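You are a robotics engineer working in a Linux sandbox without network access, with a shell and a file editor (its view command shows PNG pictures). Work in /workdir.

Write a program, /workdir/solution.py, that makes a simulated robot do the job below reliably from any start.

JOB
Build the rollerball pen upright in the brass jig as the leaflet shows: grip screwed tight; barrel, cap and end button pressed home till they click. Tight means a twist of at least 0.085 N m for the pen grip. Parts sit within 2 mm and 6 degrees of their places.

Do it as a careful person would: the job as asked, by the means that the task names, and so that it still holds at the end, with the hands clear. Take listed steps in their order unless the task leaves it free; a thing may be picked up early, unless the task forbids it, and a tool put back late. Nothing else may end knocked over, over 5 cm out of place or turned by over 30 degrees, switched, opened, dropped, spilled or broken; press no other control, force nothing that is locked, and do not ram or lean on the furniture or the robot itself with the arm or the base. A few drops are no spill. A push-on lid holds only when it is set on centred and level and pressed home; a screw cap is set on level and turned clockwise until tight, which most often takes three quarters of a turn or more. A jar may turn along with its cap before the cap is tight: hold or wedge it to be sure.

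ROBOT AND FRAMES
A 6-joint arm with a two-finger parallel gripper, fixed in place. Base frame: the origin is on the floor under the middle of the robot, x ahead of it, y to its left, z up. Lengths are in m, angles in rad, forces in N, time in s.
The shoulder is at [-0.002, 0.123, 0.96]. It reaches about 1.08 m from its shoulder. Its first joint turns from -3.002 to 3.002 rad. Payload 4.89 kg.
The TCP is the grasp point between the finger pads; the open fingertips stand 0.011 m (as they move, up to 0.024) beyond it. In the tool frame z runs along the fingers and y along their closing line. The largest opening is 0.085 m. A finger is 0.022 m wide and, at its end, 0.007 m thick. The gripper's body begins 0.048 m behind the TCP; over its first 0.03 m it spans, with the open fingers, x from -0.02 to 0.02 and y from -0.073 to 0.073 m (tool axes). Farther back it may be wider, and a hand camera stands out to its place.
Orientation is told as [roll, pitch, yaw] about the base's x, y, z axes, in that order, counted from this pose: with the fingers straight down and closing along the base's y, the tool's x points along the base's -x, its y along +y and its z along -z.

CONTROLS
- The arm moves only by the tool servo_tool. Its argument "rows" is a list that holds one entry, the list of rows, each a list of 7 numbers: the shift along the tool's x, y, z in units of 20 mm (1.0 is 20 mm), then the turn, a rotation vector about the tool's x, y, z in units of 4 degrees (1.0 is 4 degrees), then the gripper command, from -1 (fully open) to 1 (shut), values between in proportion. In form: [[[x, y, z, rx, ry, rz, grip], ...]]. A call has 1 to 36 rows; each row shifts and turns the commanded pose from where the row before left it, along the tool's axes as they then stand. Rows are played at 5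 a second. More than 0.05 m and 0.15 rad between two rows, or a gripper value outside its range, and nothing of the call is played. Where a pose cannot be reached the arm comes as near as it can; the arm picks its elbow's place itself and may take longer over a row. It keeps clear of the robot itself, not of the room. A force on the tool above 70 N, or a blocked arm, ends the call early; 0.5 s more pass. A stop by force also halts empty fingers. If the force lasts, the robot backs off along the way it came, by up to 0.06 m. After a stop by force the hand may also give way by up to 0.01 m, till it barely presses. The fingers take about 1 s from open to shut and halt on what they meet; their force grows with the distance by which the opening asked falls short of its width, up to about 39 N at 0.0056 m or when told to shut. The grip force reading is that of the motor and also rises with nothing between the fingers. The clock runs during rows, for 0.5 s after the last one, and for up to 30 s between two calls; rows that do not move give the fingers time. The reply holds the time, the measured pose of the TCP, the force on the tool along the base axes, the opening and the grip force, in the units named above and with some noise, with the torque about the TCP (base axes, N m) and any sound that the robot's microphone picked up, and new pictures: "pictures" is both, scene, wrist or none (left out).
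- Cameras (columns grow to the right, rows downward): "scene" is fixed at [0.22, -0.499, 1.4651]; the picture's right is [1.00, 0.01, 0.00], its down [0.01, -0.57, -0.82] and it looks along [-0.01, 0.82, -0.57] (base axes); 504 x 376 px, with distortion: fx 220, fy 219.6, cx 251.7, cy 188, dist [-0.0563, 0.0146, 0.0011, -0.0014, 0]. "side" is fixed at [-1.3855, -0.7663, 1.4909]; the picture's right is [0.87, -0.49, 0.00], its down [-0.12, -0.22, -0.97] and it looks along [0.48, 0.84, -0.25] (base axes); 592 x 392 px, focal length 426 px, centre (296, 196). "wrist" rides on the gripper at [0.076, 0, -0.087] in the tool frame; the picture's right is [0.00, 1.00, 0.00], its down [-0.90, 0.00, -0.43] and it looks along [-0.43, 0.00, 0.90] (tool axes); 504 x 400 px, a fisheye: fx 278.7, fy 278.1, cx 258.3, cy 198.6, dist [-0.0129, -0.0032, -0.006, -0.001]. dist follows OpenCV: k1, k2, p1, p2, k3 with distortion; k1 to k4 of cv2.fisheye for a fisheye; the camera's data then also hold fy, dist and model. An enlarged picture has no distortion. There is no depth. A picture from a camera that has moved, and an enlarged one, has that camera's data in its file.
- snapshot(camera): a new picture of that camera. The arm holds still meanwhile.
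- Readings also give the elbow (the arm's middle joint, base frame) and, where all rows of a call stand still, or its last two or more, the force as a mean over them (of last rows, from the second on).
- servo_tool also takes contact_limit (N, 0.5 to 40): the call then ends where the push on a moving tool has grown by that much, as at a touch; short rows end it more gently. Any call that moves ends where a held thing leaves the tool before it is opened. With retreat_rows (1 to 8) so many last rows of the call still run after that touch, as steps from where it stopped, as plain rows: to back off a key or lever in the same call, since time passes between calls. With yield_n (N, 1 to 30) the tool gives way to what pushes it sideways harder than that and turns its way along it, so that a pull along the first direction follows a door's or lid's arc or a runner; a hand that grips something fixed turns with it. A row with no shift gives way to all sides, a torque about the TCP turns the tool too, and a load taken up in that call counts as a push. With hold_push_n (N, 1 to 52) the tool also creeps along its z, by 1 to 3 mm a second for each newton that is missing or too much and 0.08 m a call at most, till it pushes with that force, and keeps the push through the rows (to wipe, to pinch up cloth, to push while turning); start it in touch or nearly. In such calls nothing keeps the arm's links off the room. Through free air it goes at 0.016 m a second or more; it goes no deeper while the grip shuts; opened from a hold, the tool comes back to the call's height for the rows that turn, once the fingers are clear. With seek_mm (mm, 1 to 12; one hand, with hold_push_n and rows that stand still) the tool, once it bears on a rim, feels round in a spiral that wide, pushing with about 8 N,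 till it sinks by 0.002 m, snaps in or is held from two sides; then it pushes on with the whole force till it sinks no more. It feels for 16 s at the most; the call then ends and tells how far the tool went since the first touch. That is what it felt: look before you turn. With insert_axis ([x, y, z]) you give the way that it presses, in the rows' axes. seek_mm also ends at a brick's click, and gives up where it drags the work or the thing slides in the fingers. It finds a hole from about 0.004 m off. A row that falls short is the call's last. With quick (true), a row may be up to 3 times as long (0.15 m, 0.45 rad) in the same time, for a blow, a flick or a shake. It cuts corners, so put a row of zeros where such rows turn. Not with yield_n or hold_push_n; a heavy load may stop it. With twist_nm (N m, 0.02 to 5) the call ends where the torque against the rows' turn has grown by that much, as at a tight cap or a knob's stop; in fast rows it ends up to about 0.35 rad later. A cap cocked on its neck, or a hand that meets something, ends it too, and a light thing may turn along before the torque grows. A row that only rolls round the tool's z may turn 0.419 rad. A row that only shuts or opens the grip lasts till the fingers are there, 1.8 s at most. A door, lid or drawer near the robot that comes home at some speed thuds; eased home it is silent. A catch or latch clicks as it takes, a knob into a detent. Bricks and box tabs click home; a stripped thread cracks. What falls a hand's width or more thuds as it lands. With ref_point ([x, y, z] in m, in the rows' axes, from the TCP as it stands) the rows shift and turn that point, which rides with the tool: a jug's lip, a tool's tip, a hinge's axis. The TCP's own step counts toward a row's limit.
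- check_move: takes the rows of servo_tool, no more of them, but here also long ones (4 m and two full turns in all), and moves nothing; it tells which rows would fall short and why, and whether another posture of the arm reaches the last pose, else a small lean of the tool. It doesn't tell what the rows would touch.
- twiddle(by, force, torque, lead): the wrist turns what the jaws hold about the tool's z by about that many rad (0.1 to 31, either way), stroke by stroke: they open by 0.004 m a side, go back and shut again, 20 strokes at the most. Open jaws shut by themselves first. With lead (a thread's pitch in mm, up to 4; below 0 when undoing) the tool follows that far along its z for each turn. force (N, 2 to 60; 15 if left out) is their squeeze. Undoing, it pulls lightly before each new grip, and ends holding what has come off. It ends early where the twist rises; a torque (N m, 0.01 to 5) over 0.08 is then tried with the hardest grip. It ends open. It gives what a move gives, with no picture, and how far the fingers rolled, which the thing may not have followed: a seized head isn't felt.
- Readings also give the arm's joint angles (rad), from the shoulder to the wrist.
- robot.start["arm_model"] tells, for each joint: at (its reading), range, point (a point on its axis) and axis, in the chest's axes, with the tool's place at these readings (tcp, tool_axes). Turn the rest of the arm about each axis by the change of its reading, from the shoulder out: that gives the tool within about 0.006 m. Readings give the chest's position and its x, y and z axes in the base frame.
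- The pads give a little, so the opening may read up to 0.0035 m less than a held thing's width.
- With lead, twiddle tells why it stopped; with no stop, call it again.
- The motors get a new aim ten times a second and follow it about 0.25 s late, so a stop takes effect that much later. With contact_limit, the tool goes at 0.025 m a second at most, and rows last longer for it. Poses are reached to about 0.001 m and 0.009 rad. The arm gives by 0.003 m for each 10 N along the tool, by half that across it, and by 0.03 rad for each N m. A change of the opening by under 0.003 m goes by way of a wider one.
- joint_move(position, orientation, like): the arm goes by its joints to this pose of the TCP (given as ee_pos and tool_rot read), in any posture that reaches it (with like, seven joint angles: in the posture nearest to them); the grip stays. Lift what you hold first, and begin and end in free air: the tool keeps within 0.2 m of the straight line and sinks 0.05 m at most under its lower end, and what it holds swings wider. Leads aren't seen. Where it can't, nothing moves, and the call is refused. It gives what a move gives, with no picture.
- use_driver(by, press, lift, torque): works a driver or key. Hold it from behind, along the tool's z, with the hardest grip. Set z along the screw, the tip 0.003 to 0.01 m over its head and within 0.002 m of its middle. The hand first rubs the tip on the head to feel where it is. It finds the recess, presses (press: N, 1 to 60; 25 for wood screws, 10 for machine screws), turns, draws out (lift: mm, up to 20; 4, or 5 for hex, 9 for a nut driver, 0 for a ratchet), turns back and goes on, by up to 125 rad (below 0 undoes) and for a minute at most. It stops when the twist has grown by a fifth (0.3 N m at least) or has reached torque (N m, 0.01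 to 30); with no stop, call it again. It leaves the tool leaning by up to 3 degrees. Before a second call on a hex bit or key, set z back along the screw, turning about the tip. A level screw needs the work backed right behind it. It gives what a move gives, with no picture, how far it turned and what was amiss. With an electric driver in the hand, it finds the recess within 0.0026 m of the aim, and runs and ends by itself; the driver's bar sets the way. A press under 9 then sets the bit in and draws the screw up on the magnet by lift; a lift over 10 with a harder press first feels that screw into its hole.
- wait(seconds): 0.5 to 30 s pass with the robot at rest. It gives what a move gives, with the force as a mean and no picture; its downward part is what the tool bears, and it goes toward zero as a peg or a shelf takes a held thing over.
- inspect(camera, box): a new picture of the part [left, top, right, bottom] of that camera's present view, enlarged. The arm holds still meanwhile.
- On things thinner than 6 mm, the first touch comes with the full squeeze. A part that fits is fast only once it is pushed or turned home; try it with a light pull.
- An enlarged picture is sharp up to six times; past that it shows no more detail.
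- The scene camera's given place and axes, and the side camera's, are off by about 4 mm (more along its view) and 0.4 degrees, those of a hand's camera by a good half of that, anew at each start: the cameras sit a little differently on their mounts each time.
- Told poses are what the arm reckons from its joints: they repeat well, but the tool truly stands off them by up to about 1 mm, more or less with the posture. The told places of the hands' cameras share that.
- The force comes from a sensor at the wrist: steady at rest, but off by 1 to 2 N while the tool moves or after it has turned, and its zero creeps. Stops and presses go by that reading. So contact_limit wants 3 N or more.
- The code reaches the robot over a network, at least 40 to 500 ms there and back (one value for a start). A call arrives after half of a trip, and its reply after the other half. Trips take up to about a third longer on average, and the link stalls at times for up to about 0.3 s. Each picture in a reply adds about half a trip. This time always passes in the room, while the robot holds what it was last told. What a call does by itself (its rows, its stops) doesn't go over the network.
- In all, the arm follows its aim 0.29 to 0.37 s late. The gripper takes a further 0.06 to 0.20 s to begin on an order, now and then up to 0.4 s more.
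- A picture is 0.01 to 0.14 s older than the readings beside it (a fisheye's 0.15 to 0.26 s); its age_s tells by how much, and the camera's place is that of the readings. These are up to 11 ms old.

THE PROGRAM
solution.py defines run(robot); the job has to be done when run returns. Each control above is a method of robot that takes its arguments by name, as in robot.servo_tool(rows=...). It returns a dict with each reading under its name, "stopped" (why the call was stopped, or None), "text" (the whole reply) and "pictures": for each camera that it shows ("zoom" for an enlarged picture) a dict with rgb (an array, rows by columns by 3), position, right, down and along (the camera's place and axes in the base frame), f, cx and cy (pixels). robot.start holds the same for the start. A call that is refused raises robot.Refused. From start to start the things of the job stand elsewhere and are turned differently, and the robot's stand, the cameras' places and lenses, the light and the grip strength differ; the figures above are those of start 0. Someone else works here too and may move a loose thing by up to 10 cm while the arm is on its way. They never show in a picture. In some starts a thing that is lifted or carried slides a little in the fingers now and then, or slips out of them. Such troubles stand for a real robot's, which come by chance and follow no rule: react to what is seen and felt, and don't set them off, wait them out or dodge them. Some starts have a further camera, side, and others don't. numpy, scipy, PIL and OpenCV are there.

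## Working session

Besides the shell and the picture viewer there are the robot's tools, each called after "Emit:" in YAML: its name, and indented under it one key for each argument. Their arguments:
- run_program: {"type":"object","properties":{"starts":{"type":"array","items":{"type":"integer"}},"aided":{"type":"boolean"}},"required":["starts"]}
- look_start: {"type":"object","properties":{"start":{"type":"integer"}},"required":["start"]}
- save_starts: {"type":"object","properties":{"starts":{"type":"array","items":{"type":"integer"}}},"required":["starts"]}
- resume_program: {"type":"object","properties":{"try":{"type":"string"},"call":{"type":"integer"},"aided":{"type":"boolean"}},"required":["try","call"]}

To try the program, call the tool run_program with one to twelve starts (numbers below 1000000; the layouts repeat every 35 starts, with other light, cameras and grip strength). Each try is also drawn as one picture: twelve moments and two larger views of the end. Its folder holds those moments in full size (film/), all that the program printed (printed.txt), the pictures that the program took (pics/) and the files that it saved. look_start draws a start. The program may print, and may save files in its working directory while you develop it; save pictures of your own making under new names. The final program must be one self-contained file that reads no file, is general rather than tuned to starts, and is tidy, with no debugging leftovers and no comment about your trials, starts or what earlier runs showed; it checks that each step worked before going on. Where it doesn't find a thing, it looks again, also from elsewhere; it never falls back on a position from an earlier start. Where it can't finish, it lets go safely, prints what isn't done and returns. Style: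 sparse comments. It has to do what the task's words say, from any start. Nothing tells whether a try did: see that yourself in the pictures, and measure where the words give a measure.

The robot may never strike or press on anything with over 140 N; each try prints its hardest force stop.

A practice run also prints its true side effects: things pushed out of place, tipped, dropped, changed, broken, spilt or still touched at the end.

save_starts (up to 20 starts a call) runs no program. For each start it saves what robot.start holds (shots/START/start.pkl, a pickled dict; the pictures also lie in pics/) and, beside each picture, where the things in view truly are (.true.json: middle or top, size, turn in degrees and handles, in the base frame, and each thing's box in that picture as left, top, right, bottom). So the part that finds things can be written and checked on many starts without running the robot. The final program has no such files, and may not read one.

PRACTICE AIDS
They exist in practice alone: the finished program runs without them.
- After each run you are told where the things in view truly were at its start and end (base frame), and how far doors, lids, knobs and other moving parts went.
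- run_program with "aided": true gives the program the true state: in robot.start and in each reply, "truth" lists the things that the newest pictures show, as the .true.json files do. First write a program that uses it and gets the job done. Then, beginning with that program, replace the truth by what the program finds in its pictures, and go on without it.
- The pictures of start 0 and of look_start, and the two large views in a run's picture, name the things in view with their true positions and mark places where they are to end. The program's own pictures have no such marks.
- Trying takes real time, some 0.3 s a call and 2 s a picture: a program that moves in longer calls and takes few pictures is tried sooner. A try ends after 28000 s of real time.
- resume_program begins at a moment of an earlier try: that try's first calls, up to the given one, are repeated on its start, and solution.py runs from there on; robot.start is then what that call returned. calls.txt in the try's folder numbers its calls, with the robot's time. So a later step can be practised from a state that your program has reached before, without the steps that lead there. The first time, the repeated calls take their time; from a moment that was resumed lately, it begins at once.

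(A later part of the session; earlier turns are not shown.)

```bash
cd /workdir; cat src/d_vision.py src/e_finding.py
```

```text
# ---------------------------------------------------------------- seeing

WOOD_RGB = np.array([205.0, 175.0, 115.0])
ROUNDS = (1.0, 0.7, 0.5, 0.35, 0.25, 0.15)
SCANT = 15                    # so few points of an outline tell little
FULL, LOG_STEP = 100, 1e-4    # evidence and log brightness are stored as whole numbers


def blur(image, sigma):
    return cv2.GaussianBlur(np.float32(image), (0, 0), sigma)


def presence(evidence, colours):
    """A picture (0 to 1) of where one of the colours is."""
    return evidence[colours].max(0).clip(min=0) / np.float32(FULL)


class Eye:
    """The wrist camera: its told mount, the error of that mount, and its colour cast."""

    def __init__(self, picture, hand):
        self.centre, self.focal = np.array([picture["cx"], picture["cy"]]), picture["f"]
        self.size = np.array(picture["rgb"].shape[1::-1])
        self.mount = hand.inverse() @ camera_pose(picture)
        self.error = np.zeros(6)
        self.gain = np.ones(3)

    def box(self, hand, point, radius):
        """The part of the fisheye picture that shows a ball about the point."""
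        q = (hand @ self.mount).local(point)
        middle = self.centre + self.focal * np.arctan2(np.hypot(q[0], q[1]), q[2]) * unit(q[:2])
        half = np.clip(self.focal * radius / np.linalg.norm(q), self.size[0] / 12, self.size[1] / 2)
        middle = middle.clip(half, self.size - half)
        return [*(middle - half), *(middle + half)]

    def balance(self, views):
        """Takes the colour cast from the wood in views that show mostly the table."""
        pixels = np.concatenate([blur(view.rgb, 0.8)[::3, ::3].reshape(-1, 3) for view in views]) + 1
        gains = WOOD_RGB / WOOD_RGB[1] * pixels[:, 1:2] / pixels
        wood = np.all(np.abs(np.log(gains)) < [0.13, 1, 0.2], 1) & (pixels[:, 0] > 90) & (pixels[:, 0] < 248)
        if wood.mean() > 0.02:
            self.gain = np.median(gains[wood & (pixels[:, 0] >= np.percentile(pixels[wood, 0], 40))], 0)
        for view in views:
            view.classify()


def camera_pose(picture):
    u, _, v = np.linalg.svd(np.c_[picture["right"], picture["down"], picture["along"]])
    return Pose(picture["position"], u @ v)


class View:
    """An enlarged picture, with the evidence that each pixel gives for or against each colour."""

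    def __init__(self, picture, hand, opening, eye):
        self.hand, self.opening, self.eye = hand, opening, eye
        self.mount = hand.inverse() @ camera_pose(picture)
        self.focal, self.centre = picture["f"], np.array([picture["cx"], picture["cy"]])
        self.rgb = picture["rgb"]
        self.size = np.array(self.rgb.shape[1::-1])
        self.classify()

    def classify(self):
        raw = blur(self.rgb, 0.8)
        balanced = raw * np.float32(self.eye.gain)
        restored, burnt = balanced.copy(), (raw > 250) & (raw[..., 2:] < 0.85 * raw[..., 1:2])
        for k in (1, 0):    # a warm colour that is burnt out is taken to be at least as warm as wood
            like_wood = restored[..., k + 1] * WOOD_RGB[k] / WOOD_RGB[k + 1]
            restored[..., k] = np.maximum(restored[..., k], like_wood * burnt[..., k])
        exposure = 210 / max(np.percentile(restored[::4, ::4, 0], 85), 60.0)
        self.logs = np.uint16(np.log(balanced * exposure + 10).clip(max=6.5) / LOG_STEP)
        r, g, b = cv2.split(np.float32(np.log(restored * exposure + 10)))
        light, red, yellow = r - np.log(220), r - g, g - b
        margins = np.empty((8, *r.shape), np.float32)
        margins[BRASS] = (yellow - 0.8 * red - 0.40) / 0.08
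        margins[RED] = np.minimum(np.interp(red - yellow, (-0.17, -0.08, 0.1, 0.22), (-1, 0.3, 0.4, 1)), (red - 0.23) / 0.06)
        margins[WALNUT] = np.minimum((red - 0.55 * yellow - 0.06) / 0.04, (0.16 - red + yellow) / 0.08)
        grey = np.minimum((-0.1 - light).clip(min=0) / 0.3, (0.26 - red - yellow) / 0.1)
        margins[BLACK] = np.maximum(np.min([(-1.0 - light) / 0.25, (0.29 - red) / 0.06, (0.56 - yellow) / 0.08], 0), grey)
        margins[WHITE] = np.minimum((light + 0.7) / 0.1, (0.34 - red - yellow) / 0.1)
        margins[BLUE] = np.minimum((-0.04 - red - yellow) / 0.15, np.minimum(b - 4.2, -0.3 - light) / 0.2)
        margins[WOOD] = -np.max(margins[[BRASS, RED, WALNUT, BLACK, WHITE]], 0)
        shade = cv2.morphologyEx(light, cv2.MORPH_BLACKHAT, np.ones((81, 81), np.uint8))
        margins[STEEL] = np.minimum((shade - 0.12) / 0.1, np.minimum(-margins[BRASS], (0.16 - red + yellow) / 0.08))
        glare = (raw[..., :2].min(2) > 248) | ((light > -0.15) & (red + yellow < 0.2))
        mirroring = glare | (light < -1.6)
        margins[BRASS][mirroring] = margins[BRASS][mirroring].clip(min=0)
        self.evidence = np.int8(margins.clip(-1, 1) * FULL)

    @property
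    def camera(self):
        return self.hand @ Pose(self.mount.p + self.eye.error[:3], turn(self.eye.error[3:]) @ self.mount.R)

    def project(self, points):
        q = self.camera.local(points)
        return q[..., :2] / q[..., 2:].clip(min=0.01) * self.focal + self.centre

    def ray(self, pixel):
        return unit(self.camera.R @ np.r_[(pixel - self.centre) / self.focal, 1])

    def holds(self, pixels, border=0):
        return np.all((pixels >= border) & (pixels <= self.size - 1 - border), -1)

    def scale(self, point):
        """Pixels to a metre at the point."""
        return self.focal / max(0.05, self.camera.local(point)[2])

    def sample(self, maps, colours, pixels):
        u, v = np.moveaxis(pixels.round().clip(0, self.size - 1).astype(int), -1, 0)
        return maps[colours, v, u] / FULL * self.holds(pixels)

    def hidden(self, points, others):
        mask = np.zeros(len(points), bool)
        for shape, pose in [(hand_shape(self.opening), self.hand), *others]:
            mask |= shape.hides(pose.local(self.camera.p), pose.local(points))
        return mask

    def silhouette(self, solids, margin):
        """The pixels that convex solids cover, widened by so many pixels."""
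        mask = np.zeros(self.size[::-1], np.uint8)
        for corners in solids:
            if self.camera.local(corners)[:, 2].min() > 0.02:
                hull = cv2.convexHull(self.project(corners).round().astype(np.int32))
                cv2.fillConvexPoly(mask, hull, 1)
                cv2.polylines(mask, [hull], True, 1, 2 * int(margin) + 1)
        return mask > 0

    def unexplained(self, others):
        """The evidence, without what the fingers and the other known things account for."""
        maps = self.evidence.copy()
        pieces = [(pose(corners), colour) for shape, pose in [(hand_shape(self.opening), self.hand), *others]
                  for corners, _, colour in shape.pieces]
        for colour, layers in ((WHITE, range(8)), (BRASS, [BRASS]), (RED, [RED]), (BLACK, [BLACK, BLUE]), (WALNUT, [RED])):
            mask = self.silhouette([corners for corners, own in pieces if own == colour], 2)
            for layer in layers:
                own = maps[layer][mask]
                maps[layer][mask] = ((own - 0.4 * FULL) / 0.6).clip(min=-FULL) if colour == WALNUT else own.clip(max=0)
        return maps

    def flat(self, image, points):
        """The image at a raster of points, and which of them it shows."""
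        pixels = self.project(points).astype(np.float32)
        return cv2.remap(image, pixels, None, cv2.INTER_LINEAR, borderMode=cv2.BORDER_REPLICATE), self.holds(pixels, 3)

    def edge_offsets(self, pixels, normals, colours, width):
        """For each outline point: how far along its normal the likeliest edge lies, and its weight."""
        steps = np.arange(-int(2.5 * width) - 4, int(2.5 * width) + 5)
        lines = (pixels[:, None] + steps[:, None] * normals[:, None]).astype(np.float32)
        along = (normals[:, None, ::-1] * [1.5, -1.5]).astype(np.float32)
        profile = np.mean([cv2.remap(self.logs, lines + k * along, None, cv2.INTER_LINEAR, borderMode=cv2.BORDER_REPLICATE)
                           for k in (-1, 0, 1)], 0) * LOG_STEP
        change = profile[:, 2:] - profile[:, :-2]
        grey = change.mean(2)
        strength = (grey ** 2 + 6 * np.sum((change - grey[..., None]) ** 2, 2))[:, 1:-1]
        slope = np.linalg.norm(np.exp(profile[:, 2:]) - np.exp(profile[:, :-2]), axis=2)
        a, b, c = slope[:, :-2], slope[:, 1:-1], slope[:, 2:]
        offsets = steps[2:-2] + (0.5 * (a - c) / np.minimum(a - 2 * b + c, -1e-6)).clip(-0.5, 0.5)
        inside = self.sample(self.evidence, colours[:, None], lines[:, :-4])
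        faint = np.where(np.isin(colours, (WOOD, STEEL)), 0.05, 0.12)[:, None]
        weights = (b > a) * (b >= c) * strength / (strength + faint ** 2) * (0.6 + 0.4 * inside)
        weights = weights * np.exp(-0.5 * (offsets / width) ** 2) * ((colours != WOOD)[:, None] | (grey[:, 1:-1] < 0))
        best = np.arange(len(pixels)), weights.argmax(1)
        return offsets[best], weights[best]


def agreement(shape, places, turns, views, maps, shown=itertools.repeat(1)):
    """For many poses: the area on which the views show the shape's colours, less the area on which they don't."""
    points = shape.skin[:, :3] @ turns.transpose(0, 2, 1) + places[:, None]
    score, area = np.zeros(len(places)), np.zeros(len(places))
    for view, evidence, mask in zip(views, maps, shown):
        if view.holds(view.project(places), -np.abs(shape.skin[:, :3]).max() * view.scale(places[0])).any():
            sight = np.einsum("hi,hij->hj", unit(view.camera.p - places), turns)
            pixels = view.project(points)
            facing = (sight @ shape.skin[:, 3:6].T).clip(min=0) * (shape.skin[:, 6] * mask) * view.holds(pixels)
            score += np.sum(facing * view.sample(evidence, shape.skin[:, 7].astype(int), pixels), 1)
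            area += facing.sum(1)
    return score, area


def in_sight(shape, pose, views, others):
    """For each view: which points of the skin are not covered."""
    points = pose(shape.skin[:, :3] + 0.6 * MM * shape.skin[:, 3:6])
    return [~view.hidden(points, [(shape, pose), *others]) for view in views]


def colour_share(shape, pose, views, maps, others=()):
    score, area = agreement(shape, pose.p[None], pose.R[None], views, maps, in_sight(shape, pose, views, others))
    return max(0, score[0] / (area[0] + 1e-9))


def spill(shape, pose, views, maps, colours):
    """How much of these colours lies just outside the shape's outline."""
    solids, bands = [pose(piece[0]) for piece in shape.pieces], [np.zeros(1)]
    for view, evidence in zip(views, maps):
        inner, outer = (view.silhouette(solids, 1 + margin * view.scale(pose.p)) for margin in (0.6 * MM, 3 * MM))
        bands.append(presence(evidence[:, outer & ~inner], colours))
    return np.mean(np.concatenate(bands) > 0.6)


def climb(shape, pose, views, maps, spread, others=(), axes=np.eye(3), count=120):
    """Improves the colour agreement by random steps within the spread (3 shifts, 3 turns, along the axes)."""
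    chance = np.random.default_rng(0)
    middle = shape.skin[:, :3].mean(0)
    for index, size in enumerate(ROUNDS):
        if index % 3 == 0:
            shown = in_sight(shape, pose, views, others)
        steps = chance.normal(size=(count, 6)) * spread * size * (chance.random((count, 6)) < 0.6)
        steps[0] = 0
        turns = Rotation.from_rotvec(steps[:, 3:] @ axes.T).as_matrix() @ pose.R
        places = pose(middle) + steps[:, :3] @ axes.T - turns @ middle
        score = agreement(shape, places, turns, views, maps, shown)[0]
        pose = Pose(places[score.argmax()], turns[score.argmax()])
    return pose, score.max()


def refine(shape, pose, views, spread, others=(), reach=1.5 * MM, axes=np.eye(3), prior=None, pivot=(0, 0, 0),
           calibrate=False):
    """Fits the shape's outline to the edges in the views; gives the pose and the share of the outline found.

    The unknowns are the pose (within its spread), the error of the camera's mount and a widening of the outline.
    """
    prior, eye = prior or pose, views[0].eye
    spread = np.r_[spread, np.repeat([2 * MM, 0.004], 3) * calibrate, 0.15 * MM] + 1e-7
    support = 0.0
    for index, size in enumerate((1, 1, 0.7, 0.5, 0.35, 0.25, 0.15, 0, 0)):
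        if index % 3 == 0:
            outlines = []
            for view in views:
                outline = shape.outline(pose.local(view.camera.p))
                seen = view.holds(view.project(pose(outline[0])), 3)
                seen[seen] = ~view.hidden(pose(outline[0][seen]), others)
                if seen.sum() > 5:
                    outlines.append((view, *(a[seen] for a in outline)))
            if not outlines:
                return pose, 0.0
        off = np.r_[(pose(pivot) - prior(pivot)) @ axes, turn_vector(pose.R @ prior.R.T) @ axes, eye.error * calibrate, 0]
        matrix, vector, found = np.diag(spread ** -2), -off / spread ** 2, []
        for view, points, across, colours in outlines:
            points, camera = pose(points), view.camera
            pixels = view.project(points)
            normals = unit(view.project(points + 1e-4 * across @ pose.R.T) - pixels)
            scale = view.scale(points.mean(0))
            width = max(1.3, scale * max(0.25 * MM, reach * size))
            offsets, weights = view.edge_offsets(pixels, normals, colours, width)
            q = camera.local(points)
            pull = np.c_[normals, -np.sum(normals * q[:, :2], 1) / q[:, 2]] * view.focal / q[:, 2:] @ camera.R.T
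            rows = np.c_[pull @ axes, np.cross(points - pose(pivot), pull) @ axes,
                         -pull @ view.hand.R, -np.cross(points - camera.p, pull) @ view.hand.R, np.full(len(q), scale)]
            trust = weights * min(1, 60 / len(points)) / width ** 2
            matrix, vector = matrix + rows.T @ (rows * trust[:, None]), vector + rows.T @ (trust * offsets)
            found.append(weights)
        step = np.linalg.solve(matrix, vector)
        R = turn(axes @ step[3:6]) @ pose.R
        pose = Pose(pose(pivot) + axes @ step[:3] - R @ pivot, R)
        eye.error = eye.error + step[6:12] * calibrate
        support = np.concatenate(found).sum() / (sum(map(len, found)) + SCANT)
    return pose, support


# ---------------------------------------------------------------- finding things

class Grid:
    """A square raster on the table."""

    def __init__(self, middle, half, cell):
        self.corner, self.cell, self.count = middle[:2] - half, cell, int(2 * half / cell)

    def cells(self, points):
        return ((points[..., :2] - self.corner) / self.cell).round().astype(np.int32)

    def points(self, heights):
        v, u = np.indices((self.count, self.count)) * self.cell
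        return np.dstack([self.corner[0] + u, self.corner[1] + v, heights + 0 * u])

    def read(self, image, points):
        u, v = np.moveaxis(self.cells(points).clip(0, self.count - 1), -1, 0)
        return image[v, u]

    def relief(self, things, floor, margin=0.0):
        """The height of the things over each cell, each widened by the margin."""
        heights = np.full((self.count, self.count), floor, np.float32)
        solids = [pose(corners) for shape, pose in things for corners, _, _ in shape.pieces]
        for corners in sorted(solids, key=lambda c: c[:, 2].max()):
            hull, top = cv2.convexHull(self.cells(corners)), corners[:, 2].max()
            cv2.fillConvexPoly(heights, hull, top)
            cv2.polylines(heights, [hull], True, top, max(1, round(2 * margin / self.cell)))
        return heights


def spots_in(image, sigma):
    return blur(image, sigma) - blur(image, 4 * sigma)


def mean_over(image, mask):
    return cv2.filter2D(image, -1, mask / mask.sum())


def peaks(image, apart, count, least):
    """Rows and columns of the highest local maxima."""
    found = np.argwhere((image == cv2.dilate(image, np.ones((apart, apart)))) & (image > least))
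    return [tuple(cell) for cell in sorted(found, key=lambda cell: -image[tuple(cell)])[:count]]


def best_placing(shape, places, yaws, views):
    """The upright pose, of all these places and yaws, whose colours agree best."""
    places = np.repeat(places, np.shape(yaws)[-1], 0)
    yaws = np.broadcast_to(yaws, (len(places) // np.shape(yaws)[-1], np.shape(yaws)[-1]))
    turns = Rotation.from_rotvec(yaws.reshape(-1, 1) * UP).as_matrix()
    score, area = agreement(shape, places, turns, views, [view.evidence for view in views])
    best = np.argmax(score / (area + 0.2 * area.max() + 1e-9))
    return Pose(places[best], turns[best])


def jig_hints(view):
    """Rays towards brass on dark walnut, each with its strength."""
    r, g, b = cv2.split(view.logs * LOG_STEP)
    scale = view.focal / 0.75
    brass = spots_in(g - b - 0.8 * (r - g), 8 * MM * scale)
    walnut, dark = spots_in(r - g - 0.3 * (g - b), 20 * MM * scale), spots_in(-g, 20 * MM * scale)
    hint = np.cbrt(brass.clip(min=0) * walnut.clip(min=0) * dark.clip(min=0))
    return [(hint[cell], view.ray(np.array(cell[::-1]))) for cell in peaks(hint, 31, 4, 0.02)]


def guess_jig(view, ray):
    """A rough pose for a jig near a ray of the view."""
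    origin, scale = view.camera.p, view.focal / 0.75
    brass = blur(presence(view.evidence, [BRASS]), 8 * MM * scale)
    away = np.linalg.norm(np.dstack(np.indices(brass.shape)[::-1]) - view.project(origin + ray), axis=2)
    ray = view.ray(np.array(np.unravel_index(np.argmax(brass * (away < 0.03 * scale)), brass.shape)[::-1]))
    for _ in range(2):
        places = origin + ray * np.arange(0.4, 1.2, 0.02)[:, None] - 30 * MM * UP
        pose = best_placing(ROUGH_JIG, places, np.arange(18) * np.pi / 18, [view])
        pose, _ = climb(ROUGH_JIG, pose, [view], [view.evidence], np.array([4 * MM, 4 * MM, 0, 0, 0, 0.1]))
        ray = unit(pose.p + 30 * MM * UP - origin)
    return pose


def fit_jig(views, guess):
    """Fits the jig from several distances along the first view's line of sight; gives pose and quality."""
    sight, fits = guess.p + 25 * MM * UP - views[0].camera.p, []
    for nearer in np.arange(-0.08, 0.25, 0.04):
        pose = guess.shifted(-nearer * sight)
        for reach in (6 * MM, 3 * MM):
            pose, support = refine(JIG, pose, views, [0.05] * 3 + [0, 0, 0.2], reach=reach)
        fits.append((pose, support * colour_share(JIG, pose, views, [view.evidence for view in views])))
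    return max(fits, key=lambda fit: fit[1])


def fit_leaflet(views, jig):
    """The leaflet's stand faces the jig from a little way off."""
    angles, ranges = np.meshgrid(np.radians(np.arange(0, 360, 5)), np.arange(0.14, 0.4, 0.02))
    angles, ranges = angles.reshape(-1, 1), ranges.reshape(-1, 1)
    places = jig.p + ranges * np.c_[np.cos(angles), np.sin(angles), 0 * angles]
    pose = best_placing(ROUGH_LEAFLET, places, angles - np.pi / 2 + np.radians(np.arange(-24, 25, 8)), views)
    maps = [view.evidence for view in views]
    pose, _ = climb(ROUGH_LEAFLET, pose, views, maps, np.array([0.02, 0.02, 0, 0, 0, 0.08]))
    for reach in (0.03, 0.01):
        pose, support = refine(LEAFLET, pose, views, [0.03, 0.03, 3 * MM, 0, 0, 0.1], reach=reach)
    return pose, support * colour_share(ROUGH_LEAFLET, pose, views, maps)


def colour_map(views, maps, colours, points):
    """How much the views agree that a raster of points has one of the colours."""
    total, count = 0.0, 1.0
    for view, evidence in zip(views, maps):
        share, seen = view.flat(blur(presence(evidence, colours), 1.2), points)
        total, count = total + share * seen, count + seen
    return np.float32(total / count)


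def fit_slab(shape, views, jig, others, stock=()):
    """Finds a slab of pale wood on the pale table: its top is brighter than its sides and its shadow."""
    grid = Grid(jig.p, 0.45, 2 * MM)
    maps = [view.evidence for view in views]
    marks = [(part.slots[-1, 0], colour_map(views, maps, part.colours, grid.points(jig.p[2] + (part.slots[0] + part.mark)[2])))
             for part in stock]
    half_length, half_width, top = shape.pieces[0][0].max(0)
    points = grid.points(jig.p[2] + top)
    total, count = np.zeros((*points.shape[:2], 3), np.float32), np.full(points.shape[:2], 0.01, np.float32)
    for view in views:
        wood, seen = view.flat(presence(view.evidence, [WOOD]), points)
        flat = view.flat(blur(view.logs.mean(2) * LOG_STEP, 1.2), points)[0]
        dx, dy = (cv2.Sobel(flat, -1, *order) / 4 for order in ((1, 0), (0, 1)))
        norm = np.sqrt(dx * dx + dy * dy + 0.12 ** 2)
        total += np.dstack([dx / norm, dy / norm, wood]) * seen[..., None]
        count += seen
    dx, dy, wood = cv2.split(total / count[..., None])
    wood[(grid.relief(others, 0) > 0) | (count < 1)] = -1
    reach = int(np.hypot(half_length, half_width) / grid.cell) + 2
    v, u = (np.indices((2 * reach + 1,) * 2) - reach) * grid.cell
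    yaws, scores = np.radians(np.arange(0, 180, 2.5)), []
    for c, s in np.float32(np.c_[np.cos(yaws), np.sin(yaws)]):
        x, y = c * u + s * v, c * v - s * u
        past_end, past_side = np.abs(x) - half_length, np.abs(y) - half_width
        ends, sides = (np.abs(past_end) < grid.cell) & (past_side < 0), (np.abs(past_side) < grid.cell) & (past_end < 0)
        along, across = c * dx + s * dy, c * dy - s * dx
        score = mean_over(wood, (past_end < 0) & (past_side < 0)).clip(min=0) ** 3
        for way in (-1, 1):
            score *= (mean_over(-way * along, ends & (way * x > 0)) + 0.05).clip(min=0) ** 0.5
            score *= (mean_over(-way * across, sides & (way * y > 0)) + 0.05).clip(min=0) ** 0.5
        for slot, mark in marks:
            score *= 0.1 + mean_over(mark, np.hypot(np.abs(x) - slot, y) < 8 * MM)
        scores.append(score.astype(np.float16))
    scores, fits = np.array(scores), []
    for cell in peaks(scores.max(0).astype(np.float32), 15, 3, 0):
        for flip in (0, np.pi):
            pose = upright(points[cell] - UP * top, yaws[scores[(..., *cell)].argmax()] + flip)
            pose, support = refine(shape, pose, views, [5 * MM, 5 * MM, 0, 0, 0, 0.05], others, 2 * MM)
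            fits.append((pose, support * float(scores[(..., *cell)].max()) ** 0.5))
    return max(fits, key=lambda fit: fit[1], default=(None, 0.0))


def part_hints(part, views, maps, grid, ground):
    """Places on the ground (a relief) where the views show a spot of the part's colours."""
    points = grid.points(ground + part.girth / 2)
    hint = spots_in(colour_map(views, maps, part.colours, points), max(part.girth, 10 * MM) / 4 / grid.cell)
    return [(hint[cell], points[cell]) for cell in peaks(hint, 11, 6, max(0.02, 0.25 * hint.max()))]


def distinct(scores, turns, count):
    """The indices of the best attitudes that are unlike each other."""
    left, chosen = np.argsort(-scores), []
    while len(left) and len(chosen) < count:
        chosen.append(left[0])
        left = left[np.sum(turns[left] * turns[left[0]], (1, 2)) < 2.5]
    return chosen


def likeness(part, pose, views, maps, unexplained, others):
    """How well the part's colours fill its outline, and no more than that."""
    within = colour_share(part.rough, pose, views, maps, others)
    return within * (1 - spill(part.shape, pose, views, unexplained, part.colours)) ** 2


def fit_part(part, views, maps, others, spot, floors, rests=None):
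    """Tries the part's ways to rest, on floors of these heights, with its mark over the spot."""
    views, maps = zip(*[(view, m) for view, m in zip(views, maps) if view.holds(view.project(spot), -20)] or [(views[0], maps[0])])
    trials = []
    for turns, floor in itertools.product(rests or part.rests, floors):
        leaning = turns is LEANING or turns is PROPPED
        lowest = (turns[:, 2] @ part.shape.corners.T).min(1)
        places = np.c_[spot[:2] - (turns @ part.mark)[:, :2], floor - lowest]
        shifts = np.r_[[0 * X], 4 * MM * ring_of(6)]
        scores = np.array([agreement(part.rough, places + shift, turns, views, maps)[0] for shift in shifts])
        for best in distinct(scores.max(0), turns, 6 if leaning else 4):
            slide = 3 * MM + (part.length / 6 if abs(turns[best, 2, 2]) < 0.5 else 0)
            spread = np.array([slide, slide, 2 * MM * leaning, 0.2 * leaning, 0.2 * leaning, 0.15])
            pose = Pose(places[best] + shifts[scores[:, best].argmax()], turns[best])
            pose, score = climb(part.rough, pose, views, maps, spread, others)
            trials.append((score * (0.9 if leaning else 1), pose, spread + [0, 0, 0.5 * MM, 0.02, 0.02, 0]))
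    trials.sort(key=lambda trial: -trial[0])
    fits = [(None, 0.0)]
    for score, pose, spread in trials[:6]:
        if score > 0.7 * trials[0][0]:
            pose, support = refine(part.shape, pose, views, spread, others, pivot=part.middle)
            fits.append((pose, support * likeness(part, pose, views, maps, maps, others)))
    return max(fits, key=lambda fit: fit[1])
```

```bash
cd /workdir; cat src/f_arm.py src/g_bench.py
```

```text
# ---------------------------------------------------------------- the arm

SHOULDER = np.array([0.06, 0.0, 0.96])
UPPER_ARM, FOREARM, WRIST_OFFSET, WRIST_LINK, TOOL_LENGTH = 0.425, 0.392, 0.134, 0.1, 0.242
LINK_RADIUS = 0.06
FULLY_OPEN = 0.085
GIVE = 0.3 * MM    # of the arm, for each newton
ROOMY = 14 * MM    # the distance kept from things on the way


class Trouble(Exception):
    """A step did not work."""


def dot(a, b):
    return np.sum(a * b, -1, keepdims=True)


def posture(p, R):
    """For arrays of hand poses: which ones are in easy reach, the first and last joint, and points in the links."""
    wrist = p - TOOL_LENGTH * R[..., 2] - SHOULDER
    radius = np.hypot(wrist[..., :1], wrist[..., 1:2]).clip(min=WRIST_OFFSET)
    base = np.arctan2(wrist[..., 1:2], wrist[..., :1]) - np.arcsin(WRIST_OFFSET / radius)
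    out = np.cos(base) * X + np.sin(base) * Y
    left = np.cross(UP, out)
    link = unit(np.cross(R[..., 2], left))
    end = wrist - WRIST_LINK * link - WRIST_OFFSET * left
    span = np.linalg.norm(end, axis=-1, keepdims=True)
    bend = np.arccos(((span ** 2 + UPPER_ARM ** 2 - FOREARM ** 2) / (2 * span * UPPER_ARM)).clip(-1, 1))
    pitch = np.arctan2(dot(end, out), end[..., 2:]) - bend
    elbow = UPPER_ARM * (np.sin(pitch) * out + np.cos(pitch) * UP)
    roll = np.arctan2(-dot(R[..., 0], np.cross(R[..., 2], link)), -dot(R[..., 0], link))
    easy = (span < 0.805) & (radius > 0.22) & (pitch > -0.3) & (np.abs(roll) < 2.9)
    easy &= np.abs(dot(R[..., 2], left)) < 0.9
    links = [wrist, wrist - WRIST_LINK * link, end + 0.06 * left, end - 0.01 * left]
    links += [end + share * (elbow - end) for share in (0.15, 0.3, 0.5)]
    return easy[..., 0], base[..., 0], roll[..., 0], np.stack(links, -2) + SHOULDER


def chart(pose):
    """Place, lean and heading as numbers that interpolate without winding the wrist through its stop."""
    lean = swing(-UP, pose.axis)
    heading = bearing(-(turn(-lean) @ pose.R)[:, 0])
    _, base, roll, _ = posture(pose.p, pose.R)
    return np.r_[pose.p, lean, base - roll + wrap(heading - base + roll)]


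def line(start, goal, step, turn_step):
    """Poses from the start (left out) to the goal."""
    a, b = chart(start), chart(goal)
    count = max(np.linalg.norm((b - a)[:3]) / step, np.linalg.norm((b - a)[3:]) / turn_step, 1)
    charts = np.linspace(a, b, int(np.ceil(count - 1e-6)) + 1)[1:]
    return [Pose(c[:3], turn(c[3:6]) @ hand_turn(c[6])) for c in charts]


def stack(poses):
    return np.array([pose.p for pose in poses]), np.array([pose.R for pose in poses])


class Arm:
    """Keeps track of the commanded pose (aim) and the measured one."""

    def __init__(self, robot):
        self.robot, self.asked, self.clicked = robot, FULLY_OPEN, False
        self.note(robot.start)
        self.aim = self.pose

    def note(self, reply):
        self.pose = Pose(reply["ee_pos"], Rotation.from_euler("xyz", reply["tool_rot"]).as_matrix() @ DOWNWARD)
        self.opening = reply["grip_width"]
        self.clicked |= any(sound in reply["text"].partition("heard:")[2] for sound in ("snap", "click"))
        return reply["stopped"] if "stopped" in reply else None

    def play(self, poses, **options):
        """Leads the aim through the poses; tells why the arm stopped early, if it did."""
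        for first in range(0, len(poses), 36):
            rows = []
            for pose in poses[first:first + 36]:
                step, self.aim = self.aim.inverse() @ pose, pose
                rows.append([*step.p / 0.02, *turn_vector(step.R) / np.radians(4), 1 - 2 * self.asked / FULLY_OPEN])
            stopped = self.note(self.robot.servo_tool(rows=[np.array(rows).tolist()], **options))
            if stopped:
                self.aim = self.pose
                return stopped
        return None

    def move(self, *goals, step=0.035, turn_step=0.12):
        poses = []
        for start, goal in zip((self.aim, *goals), goals):
            poses += line(start, goal, step, turn_step)
        stopped = self.play(poses + poses[-1:])
        miss = self.aim.inverse() @ self.pose
        if np.linalg.norm(miss.p) > 1.5 * MM or np.linalg.norm(turn_vector(miss.R)) > 0.008:
            self.aim = self.pose
        if stopped or np.linalg.norm(miss.p) > 8 * MM:
            raise Trouble(f"a move ended early ({stopped or 'out of reach'})")

    def rise(self, by, step=8 * MM):
        self.move(self.aim.shifted(UP * by), step=step)

    def descend(self, by, force, gently=8 * MM, step=0.7 * MM):
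        """Goes straight down, the last stretch gently; tells whether it met something."""
        start, slower, end = self.aim, self.aim.shifted(-UP * max(0.0, by - gently)), self.aim.shifted(-UP * by)
        if by > 0 and self.play(line(start, slower, 3.5 * MM, 1) + line(slower, end, step, 1), contact_limit=force):
            self.aim = Pose([*start.p[:2], self.pose.p[2]], start.R)
            return True
        return False

    def centre(self, held_point, place, tolerance=0.3 * MM):
        """Brings a point of the tool frame over a place. The servo swallows small steps, so it hops."""
        for _ in range(3):
            miss = (place - self.pose(held_point)) * [1, 1, 0]
            if np.linalg.norm(miss) < tolerance:
                break
            goal = self.aim.shifted(miss)
            self.move(goal.shifted(2 * MM * UP + 1.5 * MM * unit(miss)), goal)

    def grip(self, opening):
        self.asked = min(opening, FULLY_OPEN)
        self.play([self.aim] * 2)


# ---------------------------------------------------------------- keeping clear

def box_points(x, y, z, pitch):
    """Points on the faces of a box with these ranges (mm)."""
    axes = [np.linspace(*span, int(np.ceil((span[1] - span[0]) / pitch)) + 1) for span in (x, y, z)]
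    points = np.array(list(itertools.product(*axes)))
    return points[np.any((points == points.min(0)) | (points == points.max(0)), 1)] * MM


@functools.cache
def hand_points(opening_mm):
    """Points on the fingers, and points on the rest of the hand."""
    pad, back, knuckle = finger_boxes(opening_mm * MM)
    y = opening_mm / 2
    finger = np.concatenate([box_points((-x, x), (y0, y1), (z0, z1), 4) for x, y0, y1, z0, z1 in (pad, back)])
    links = np.r_[box_points((-knuckle[0], knuckle[0]), knuckle[1:3], knuckle[3:], 6),
                  box_points((-20, 20), (y + 2, y + 34), (-48, -27), 7)]
    side = np.r_[finger, links]
    body = [box_points((-20, 20), (-y - 2, y + 2), (-46, -33), 5), box_points((-20, 20), (-56 - 0.4 * y, 56 + 0.4 * y), (-82, -46), 10),
            box_points((60, 98), (-15, 15), (-112, -60), 10), box_points((-56, -30), (-15, 15), (-105, -60), 10)]
    body += [(ring_of(20) * 42 - UP * z) * MM for z in range(82, 240, 14)]
    return np.r_[side, side * [1, -1, 1]], np.concatenate(body)


class Room:
    """Things as heights over the table; whatever is clear of them is also clear on its way straight up."""

    def __init__(self, things, floor, middle):
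        self.things, self.floor, self.middle, self.reliefs = things, floor, middle, {}

    def heights(self, points, margin):
        if margin not in self.reliefs:
            grid = Grid(self.middle, 0.55 + 6 * margin, max(1 * MM, margin / 6))
            self.reliefs[margin] = grid, grid.relief(self.things, self.floor, margin)
        grid, relief = self.reliefs[margin]
        return grid.read(relief, points)

    def sunk(self, points, p, R, margin):
        """For each pose: how far the deepest of its points lies under the heights."""
        placed = points @ R.transpose(0, 2, 1) + p[:, None]
        return (self.heights(placed, margin) - placed[..., 2]).max(1)

    def lack(self, p, R, opening, margin):
        """For each hand pose: how far it must rise to come clear; below 0 if it is clear."""
        fingers, body = hand_points(round(opening / MM))
        links = posture(p, R)[3]
        arm = (self.heights(links, LINK_RADIUS + 0.01) - links[..., 2]).max(1) + LINK_RADIUS
        return np.max([self.sunk(fingers, p, R, margin), self.sunk(body, p, R, margin + 4 * MM) + 3 * MM, arm], 0)


# ---------------------------------------------------------------- surveying the bench

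TALLEST, SURE = 0.14, 0.2
HEADINGS = np.radians(np.arange(0, 360, 15))
VIEWING_TURNS = np.array([hand_turn(heading, lean) for heading in HEADINGS
                          for lean in (-0.55, -0.25, 0, 0.25, 0.5, 0.75)])
ZONES = [(-0.24, 0.02), (-0.12, 0.15), (0, 0), (0.12, 0.15), (0.24, 0.02)]
OUTER_ZONES = [(0.42, 0.0), (0.32, 0.2), (0, 0.26), (-0.32, 0.2), (-0.38, -0.08)]


class Bench:
    """The robot and what it knows of the things before it."""

    def __init__(self, robot):
        self.robot, self.arm = robot, Arm(robot)
        picture = robot.start["pictures"].get("wrist") or robot.snapshot(camera="wrist")["pictures"]["wrist"]
        self.eye = Eye(picture, self.arm.pose)
        self.fixtures, self.loose, self.built = {}, {}, {}
        self.jig = self.held = self.grasp = None

    def things(self, *without):
        parts = {**self.loose, **self.built}
        return [*self.fixtures.items(), *((part.shape, pose) for part, pose in parts.items() if part not in without)]

    def room(self, *without):
        return Room(self.things(*without), self.jig.p[2], self.jig.p)

    def airspace(self):
        """While a part is not accounted for, it may stand anywhere."""
        known = {*self.loose, *self.built, self.held}.issuperset(PARTS)
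        return Room(self.things(), self.jig.p[2] + (0 if known else TALLEST), self.jig.p)

    def travel(self, goal):
        """Goes over all things to the goal, or to the lowest roomy pose above it."""
        arm, room = self.arm, self.airspace()
        p, R = stack([arm.aim, *line(arm.aim, goal, 8 * MM, 0.035)])
        lack = room.lack(p, R, max(arm.opening, arm.asked), ROOMY)
        if self.held:
            lack = np.maximum(lack, room.sunk(self.grasp(self.held.rough.skin[:, :3]), p, R, ROOMY))
        if lack.max() > 0.4:
            raise Trouble("the way is blocked")
        least = p[:, 2] + lack + 12 * MM
        first, last = least[0], max(least[-1], goal.p[2])
        low = np.maximum(p[:, 2], ndimage.maximum_filter1d(least, 5))
        p[:, 2] = np.minimum(np.maximum.accumulate(low), np.maximum.accumulate(low[::-1])[::-1])
        if first > arm.aim.p[2] + 4 * MM:
            arm.rise(p[0, 2] - arm.aim.p[2])
        stops = [*range(0, len(p) - 1, 3), len(p) - 1]
        arm.move(*(Pose(p[i], R[i]) for i in stops), step=0.025 if self.held else 0.035)
        if last < p[-1, 2] - 4 * MM:
            arm.rise(last - p[-1, 2], 0.015)

    def zoom(self, box):
        picture = self.robot.inspect(camera="wrist", box=[float(edge) for edge in box])["pictures"]["zoom"]
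        return View(picture, self.arm.pose, self.arm.opening, self.eye)

    def look(self, point, radius):
        return self.zoom(self.eye.box(self.arm.pose, point, radius))

    def look_anew(self, point, radius, distance, seen, target=None, tilt=0.45, gaze=0.2):
        """A view of the point from a direction not yet seen, best at this tilt and this angle to the fingers."""
        R = np.tile(VIEWING_TURNS, (2, 1, 1))
        farther = np.repeat([1, 1.35], len(VIEWING_TURNS))
        sights = R @ [-np.sin(gaze), 0, np.cos(gaze)]
        p = point - distance * farther[:, None] * sights - R @ self.eye.mount.p
        easy, _, roll, _ = posture(p, R)
        easy &= self.airspace().lack(p, R, self.arm.opening, 30 * MM) < -15 * MM
        rays = point - sights[:, None] * np.arange(0.012, 0.15, 0.004)[:, None]
        hidden = np.any(self.room(target).heights(rays, 4 * MM) > rays[..., 2], 1)
        apart = [np.arccos((sights @ unit(point - view.camera.p)).clip(-1, 1)) for view in seen]
        winding = np.abs(roll - posture(self.arm.pose.p, self.arm.pose.R)[2])
        cost = (1.2 * np.abs(np.arccos(-sights[:, 2].clip(-1, 1)) - tilt) - np.min([0.85 + 0 * roll, *apart], 0)
                + farther + 0.5 * hidden + 0.05 * winding + 0.03 * np.abs(roll))
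        for best in np.flatnonzero(easy)[cost[easy].argsort()][:3]:
            with contextlib.suppress(Trouble):
                self.travel(Pose(p[best], R[best]))
                return [self.look(point, radius)]
        return []

    def look_twice(self, point, radius, distance, target=None, tilt=0.45):
        views = self.look_anew(point, radius, distance, [], target, tilt)
        return views + self.look_anew(point, radius, distance, views, target, tilt)

    def perch(self, azimuth, towards=None):
        """Takes the camera to a place high over the table's near end."""
        place = SHOULDER + 0.34 * level(azimuth) + 0.545 * UP
        R = hand_turn(azimuth if towards is None else bearing(towards - place), 0.35)
        self.arm.move(Pose(place - R @ self.eye.mount.p, R))

    def confirm_jig(self, azimuth, wide, ray):
        """Looks at a likely spot from two places; tells whether the jig and its leaflet are there."""
        spot = wide[0].camera.p + 0.75 * ray
        self.perch(azimuth, spot)
        views = [self.look(spot, 0.11)]
        self.eye.balance(views)
        for view in wide:
            view.classify()
        jig, quality = fit_jig(views, guess_jig(views[0], ray))
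        if quality < 0.08:
            return False
        self.perch(azimuth + np.copysign(0.45, wrap(bearing(jig.p - SHOULDER) - azimuth)), jig.p)
        views.append(self.look(jig.p, 0.11))
        jig, quality = fit_jig(views, jig)
        leaflet, leaflet_quality = fit_leaflet([*wide, *views, self.look(jig.p, 0.33)], jig)
        self.place_fixtures(jig, leaflet)
        return quality > 0.16 and leaflet_quality > 0.25

    def find_jig(self):
        """Looks down from high up, first straight ahead and then to the sides; gives the wide pictures."""
        arm, (u, _), side = self.arm, self.eye.centre, 0.46 * self.eye.size[0]
        arm.rise(max(0.0, SHOULDER[2] + 0.37 - arm.pose.p[2]), 0.035)
        for azimuth in bearing(arm.pose.p - SHOULDER) + np.array([0, -0.5, 0.5, -1.1, 1.1]):
            self.perch(azimuth)
            wide = [self.zoom([left, 0, left + side, side]) for left in (u - side + 8, u - 8)]
            for _, ray in sorted(jig_hints(wide[0]) + jig_hints(wide[1]), key=lambda hint: -hint[0])[:4]:
                with contextlib.suppress(Trouble):
                    if self.confirm_jig(azimuth, wide, ray):
                        return wide
        raise Trouble("the jig was not found")

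    def place_fixtures(self, jig, leaflet):
        """The jig's x is taken to the right of someone who reads the leaflet."""
        self.jig = upright(jig.p, leaflet.yaw + wrap(jig.yaw - leaflet.yaw, np.pi))
        leaflet = upright([*leaflet.p[:2], jig.p[2]], leaflet.yaw)
        self.fixtures.update({JIG: self.jig, LEAFLET: leaflet, WALL: leaflet})

    def calibrate(self):
        """Measures the jig, and with it the error of the camera's mount, from several sides."""
        views = self.look_twice(self.jig.p + 0.03 * UP, 0.08, 0.32)
        jig, _ = refine(JIG, self.jig, views, [0.03] * 3 + [0, 0, 0.1], reach=0.012)
        for distance, tilt, gaze in ((0.28, 0.0, 0.55), (0.33, 0.9, 0.15), (0.33, 0.55, 0.55), (0.33, 0.9, 0.4)):
            views += self.look_anew(jig.p + 0.025 * UP, 0.065, distance, views, tilt=tilt, gaze=gaze)
        self.eye.balance(views)
        for reach in (4 * MM, 1.5 * MM):
            jig, support = refine(JIG, jig, views, [0.03] * 3 + [0, 0, 0.1], reach=reach, calibrate=True)
        if support < 0.35:
            raise Trouble("the jig could not be measured")
        self.place_fixtures(jig, self.fixtures[LEAFLET])
        return views

    def scan(self, zones):
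        return [view for x, y in zones for view in self.look_twice(self.jig([x, -y, 0.02]), 0.16, 0.45)]

    def floors(self, spot):
        """The heights of the table and of the slabs that lie at the spot or close by."""
        slabs = [(self.fixtures[shape], shape.slab.corners.max(0)) for shape in SLABS]
        past = [(np.max(np.abs(pose.local(spot))[:2] - size[:2]), size[2]) for pose, size in slabs]
        heights = [top for by, top in past if by < 15 * MM] + [0.0] * int(min(past)[0] > -15 * MM)
        return self.jig.p[2] + np.array(heights)

    def hints(self, part, views, maps, middle, half):
        """Where in a square about the middle the part may be: strength, spot and whether that is a slot."""
        grid = Grid(middle, half, 1.5 * MM)
        ground = grid.relief([(shape.slab, self.fixtures[shape]) for shape in SLABS], self.jig.p[2])
        slots = [slot for slot in self.fixtures[BLOCK](part.slots) if np.abs(slot - middle)[:2].max() < half]
        return [(1.0, slot, True) for slot in slots] + [
            (strength / (1 + (np.linalg.norm(spot - self.jig.p) / 0.36) ** 6), spot, False)
            for strength, spot in part_hints(part, views, maps, grid, ground)]

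    def identify(self, part, views, middle, half=0.03):
        """The best fit of the part in a square about the middle, and its quality."""
        others = self.things(part)
        maps = [view.unexplained(others) for view in views]
        fits = [(None, 0.0)]
        for _, spot, slotted in self.hints(part, views, maps, middle, half)[:3]:
            floors, rests = (spot[2:], part.rests[:1]) if slotted else (self.floors(spot), part.rests)
            fits.append(fit_part(part, views, maps, others, spot, floors, rests))
            if fits[-1][1] > 1.5 * SURE:
                break
        return max(fits, key=lambda fit: fit[1])

    def missing(self):
        return [part for part in PARTS if part not in {*self.loose, *self.built, self.held}]

    def examine(self, part, spot, slotted=False):
        """Looks closely at a spot and notes the missing parts there that could be taken for this one."""
        middle, radius = spot + (part.middle if slotted else 0.008 * UP), max(0.04, 0.7 * part.length)
        views = self.look_twice(middle, radius, 0.26, tilt=0.6)
        alike = [other for other in self.missing() if {*other.colours} & {*part.colours} or len(other.slots) > 1]
        while alike and views:
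            fits = {other: self.identify(other, views, spot) for other in alike}
            alike = sorted((other for other in alike if fits[other][1] > SURE), key=lambda other: fits[other][1])
            if alike:
                best = alike.pop()
                self.loose[best] = fits[best][0]

    def follow_hints(self, views, middle, half):
        """Examines the likeliest spots in the views till no part is missing."""
        tried = []
        for _ in range(3 + 2 * len(self.missing())):
            maps = [view.unexplained(self.things()) for view in views] if self.missing() else []
            hints = [(strength, part, spot, slotted) for part in self.missing()
                     for strength, spot, slotted in self.hints(part, views, maps, middle, half)
                     if all(np.linalg.norm((spot - old)[:2]) > 12 * MM for old in tried)]
            if not hints:
                break
            _, part, spot, slotted = max(hints, key=lambda hint: hint[0])
            tried.append(spot)
            self.examine(part, spot, slotted)

    def search_everywhere(self):
        for zones in (ZONES, OUTER_ZONES, np.add(ZONES + OUTER_ZONES, (0.06, -0.04))):
            if self.missing():
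                self.follow_hints(self.scan(zones), self.jig.p, 0.55)
        if self.missing():
            raise Trouble("not found: " + ", ".join(part.name for part in self.missing()))

    def find_again(self, part, near):
        """Looks for a part that may have moved: where it was, round about, and then everywhere."""
        self.loose.pop(part, None)
        self.built.pop(part, None)
        slotted = any(np.linalg.norm(slot - near) < 6 * MM for slot in self.fixtures[BLOCK](part.slots))
        self.examine(part, near, slotted)
        if self.missing():
            self.follow_hints(self.look_twice(near, 0.15, 0.4), near, 0.16)
        self.search_everywhere()

    def fingers_down(self, point, opening, headings=HEADINGS):
        """The roomiest upright hand pose with the fingertips at the point."""
        R = np.array([hand_turn(heading) for heading in headings])
        p = np.tile(point + tip_length(opening) * UP, (len(R), 1))
        easy, _, roll, _ = posture(p, R)
        room = self.room(*self.built)
        cost = sum(room.lack(p, R, opening, margin).clip(min=-4 * MM) for margin in (3 * MM, 12 * MM))
        best = np.argmin(cost / MM + np.abs(roll) + 1000 * ~easy)
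        return Pose(p[best], R[best])

    def press_on(self, point, force):
        """Presses on a point with shut fingertips; gives the height at which they came to rest."""
        arm, hand = self.arm, self.fingers_down(point, 0.0)
        self.travel(hand)
        arm.grip(0.0)
        arm.centre(np.zeros(3), hand.p)
        beyond = 5 * MM + 2 * force * GIVE
        if not arm.descend(arm.pose.p[2] - hand.p[2] + beyond, force, beyond + 4 * MM, (0.4 + 0.02 * force) * MM):
            raise Trouble("the fingertips met nothing")
        return arm.pose.p[2] - tip_length(0.0)

    def calibrate_closely(self, views):
        """Feels the jig's true height and measures the camera's mount again at working distance."""
        top = self.jig.p + BARREL.mouth * UP
        rise = self.press_on(top, 3) - top[2]
        if abs(rise) > 6 * MM:
            raise Trouble("the jig's top is not where it was seen")
        self.arm.rise(0.02)
        self.arm.grip(0.03)
        close = []
        for _ in range(3):
            close += self.look_anew(top, 0.03, 0.165, close, tilt=0.42, gaze=0.42)
        jig = self.jig.shifted(rise * UP)
        for reach in (3 * MM, 1 * MM):
            jig, _ = refine(JIG, jig, views + 2 * close, [0.01, 0.01, 0, 0, 0, 0.05], self.things()[1:], reach, calibrate=True)
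        for poses in (self.fixtures, self.loose):
            poses.update({thing: pose.shifted(jig.p - self.jig.p) for thing, pose in poses.items()})
        self.place_fixtures(jig, self.fixtures[LEAFLET])

    def survey(self):
        self.find_jig()
        jig_views = self.calibrate()
        views = self.scan(ZONES)
        self.place_fixtures(self.jig, refine(LEAFLET, self.fixtures[LEAFLET], views, [0.03, 0.03, 0, 0, 0, 0.1], reach=0.015)[0])
        for shape, stock in ((BOARD, ()), (BLOCK, (BARREL, RING))):
            self.fixtures[shape], _ = fit_slab(shape, views, self.jig, self.things(), stock)
        self.follow_hints(views, self.jig.p, 0.42)
        self.search_everywhere()
        self.calibrate_closely(jig_views)
```

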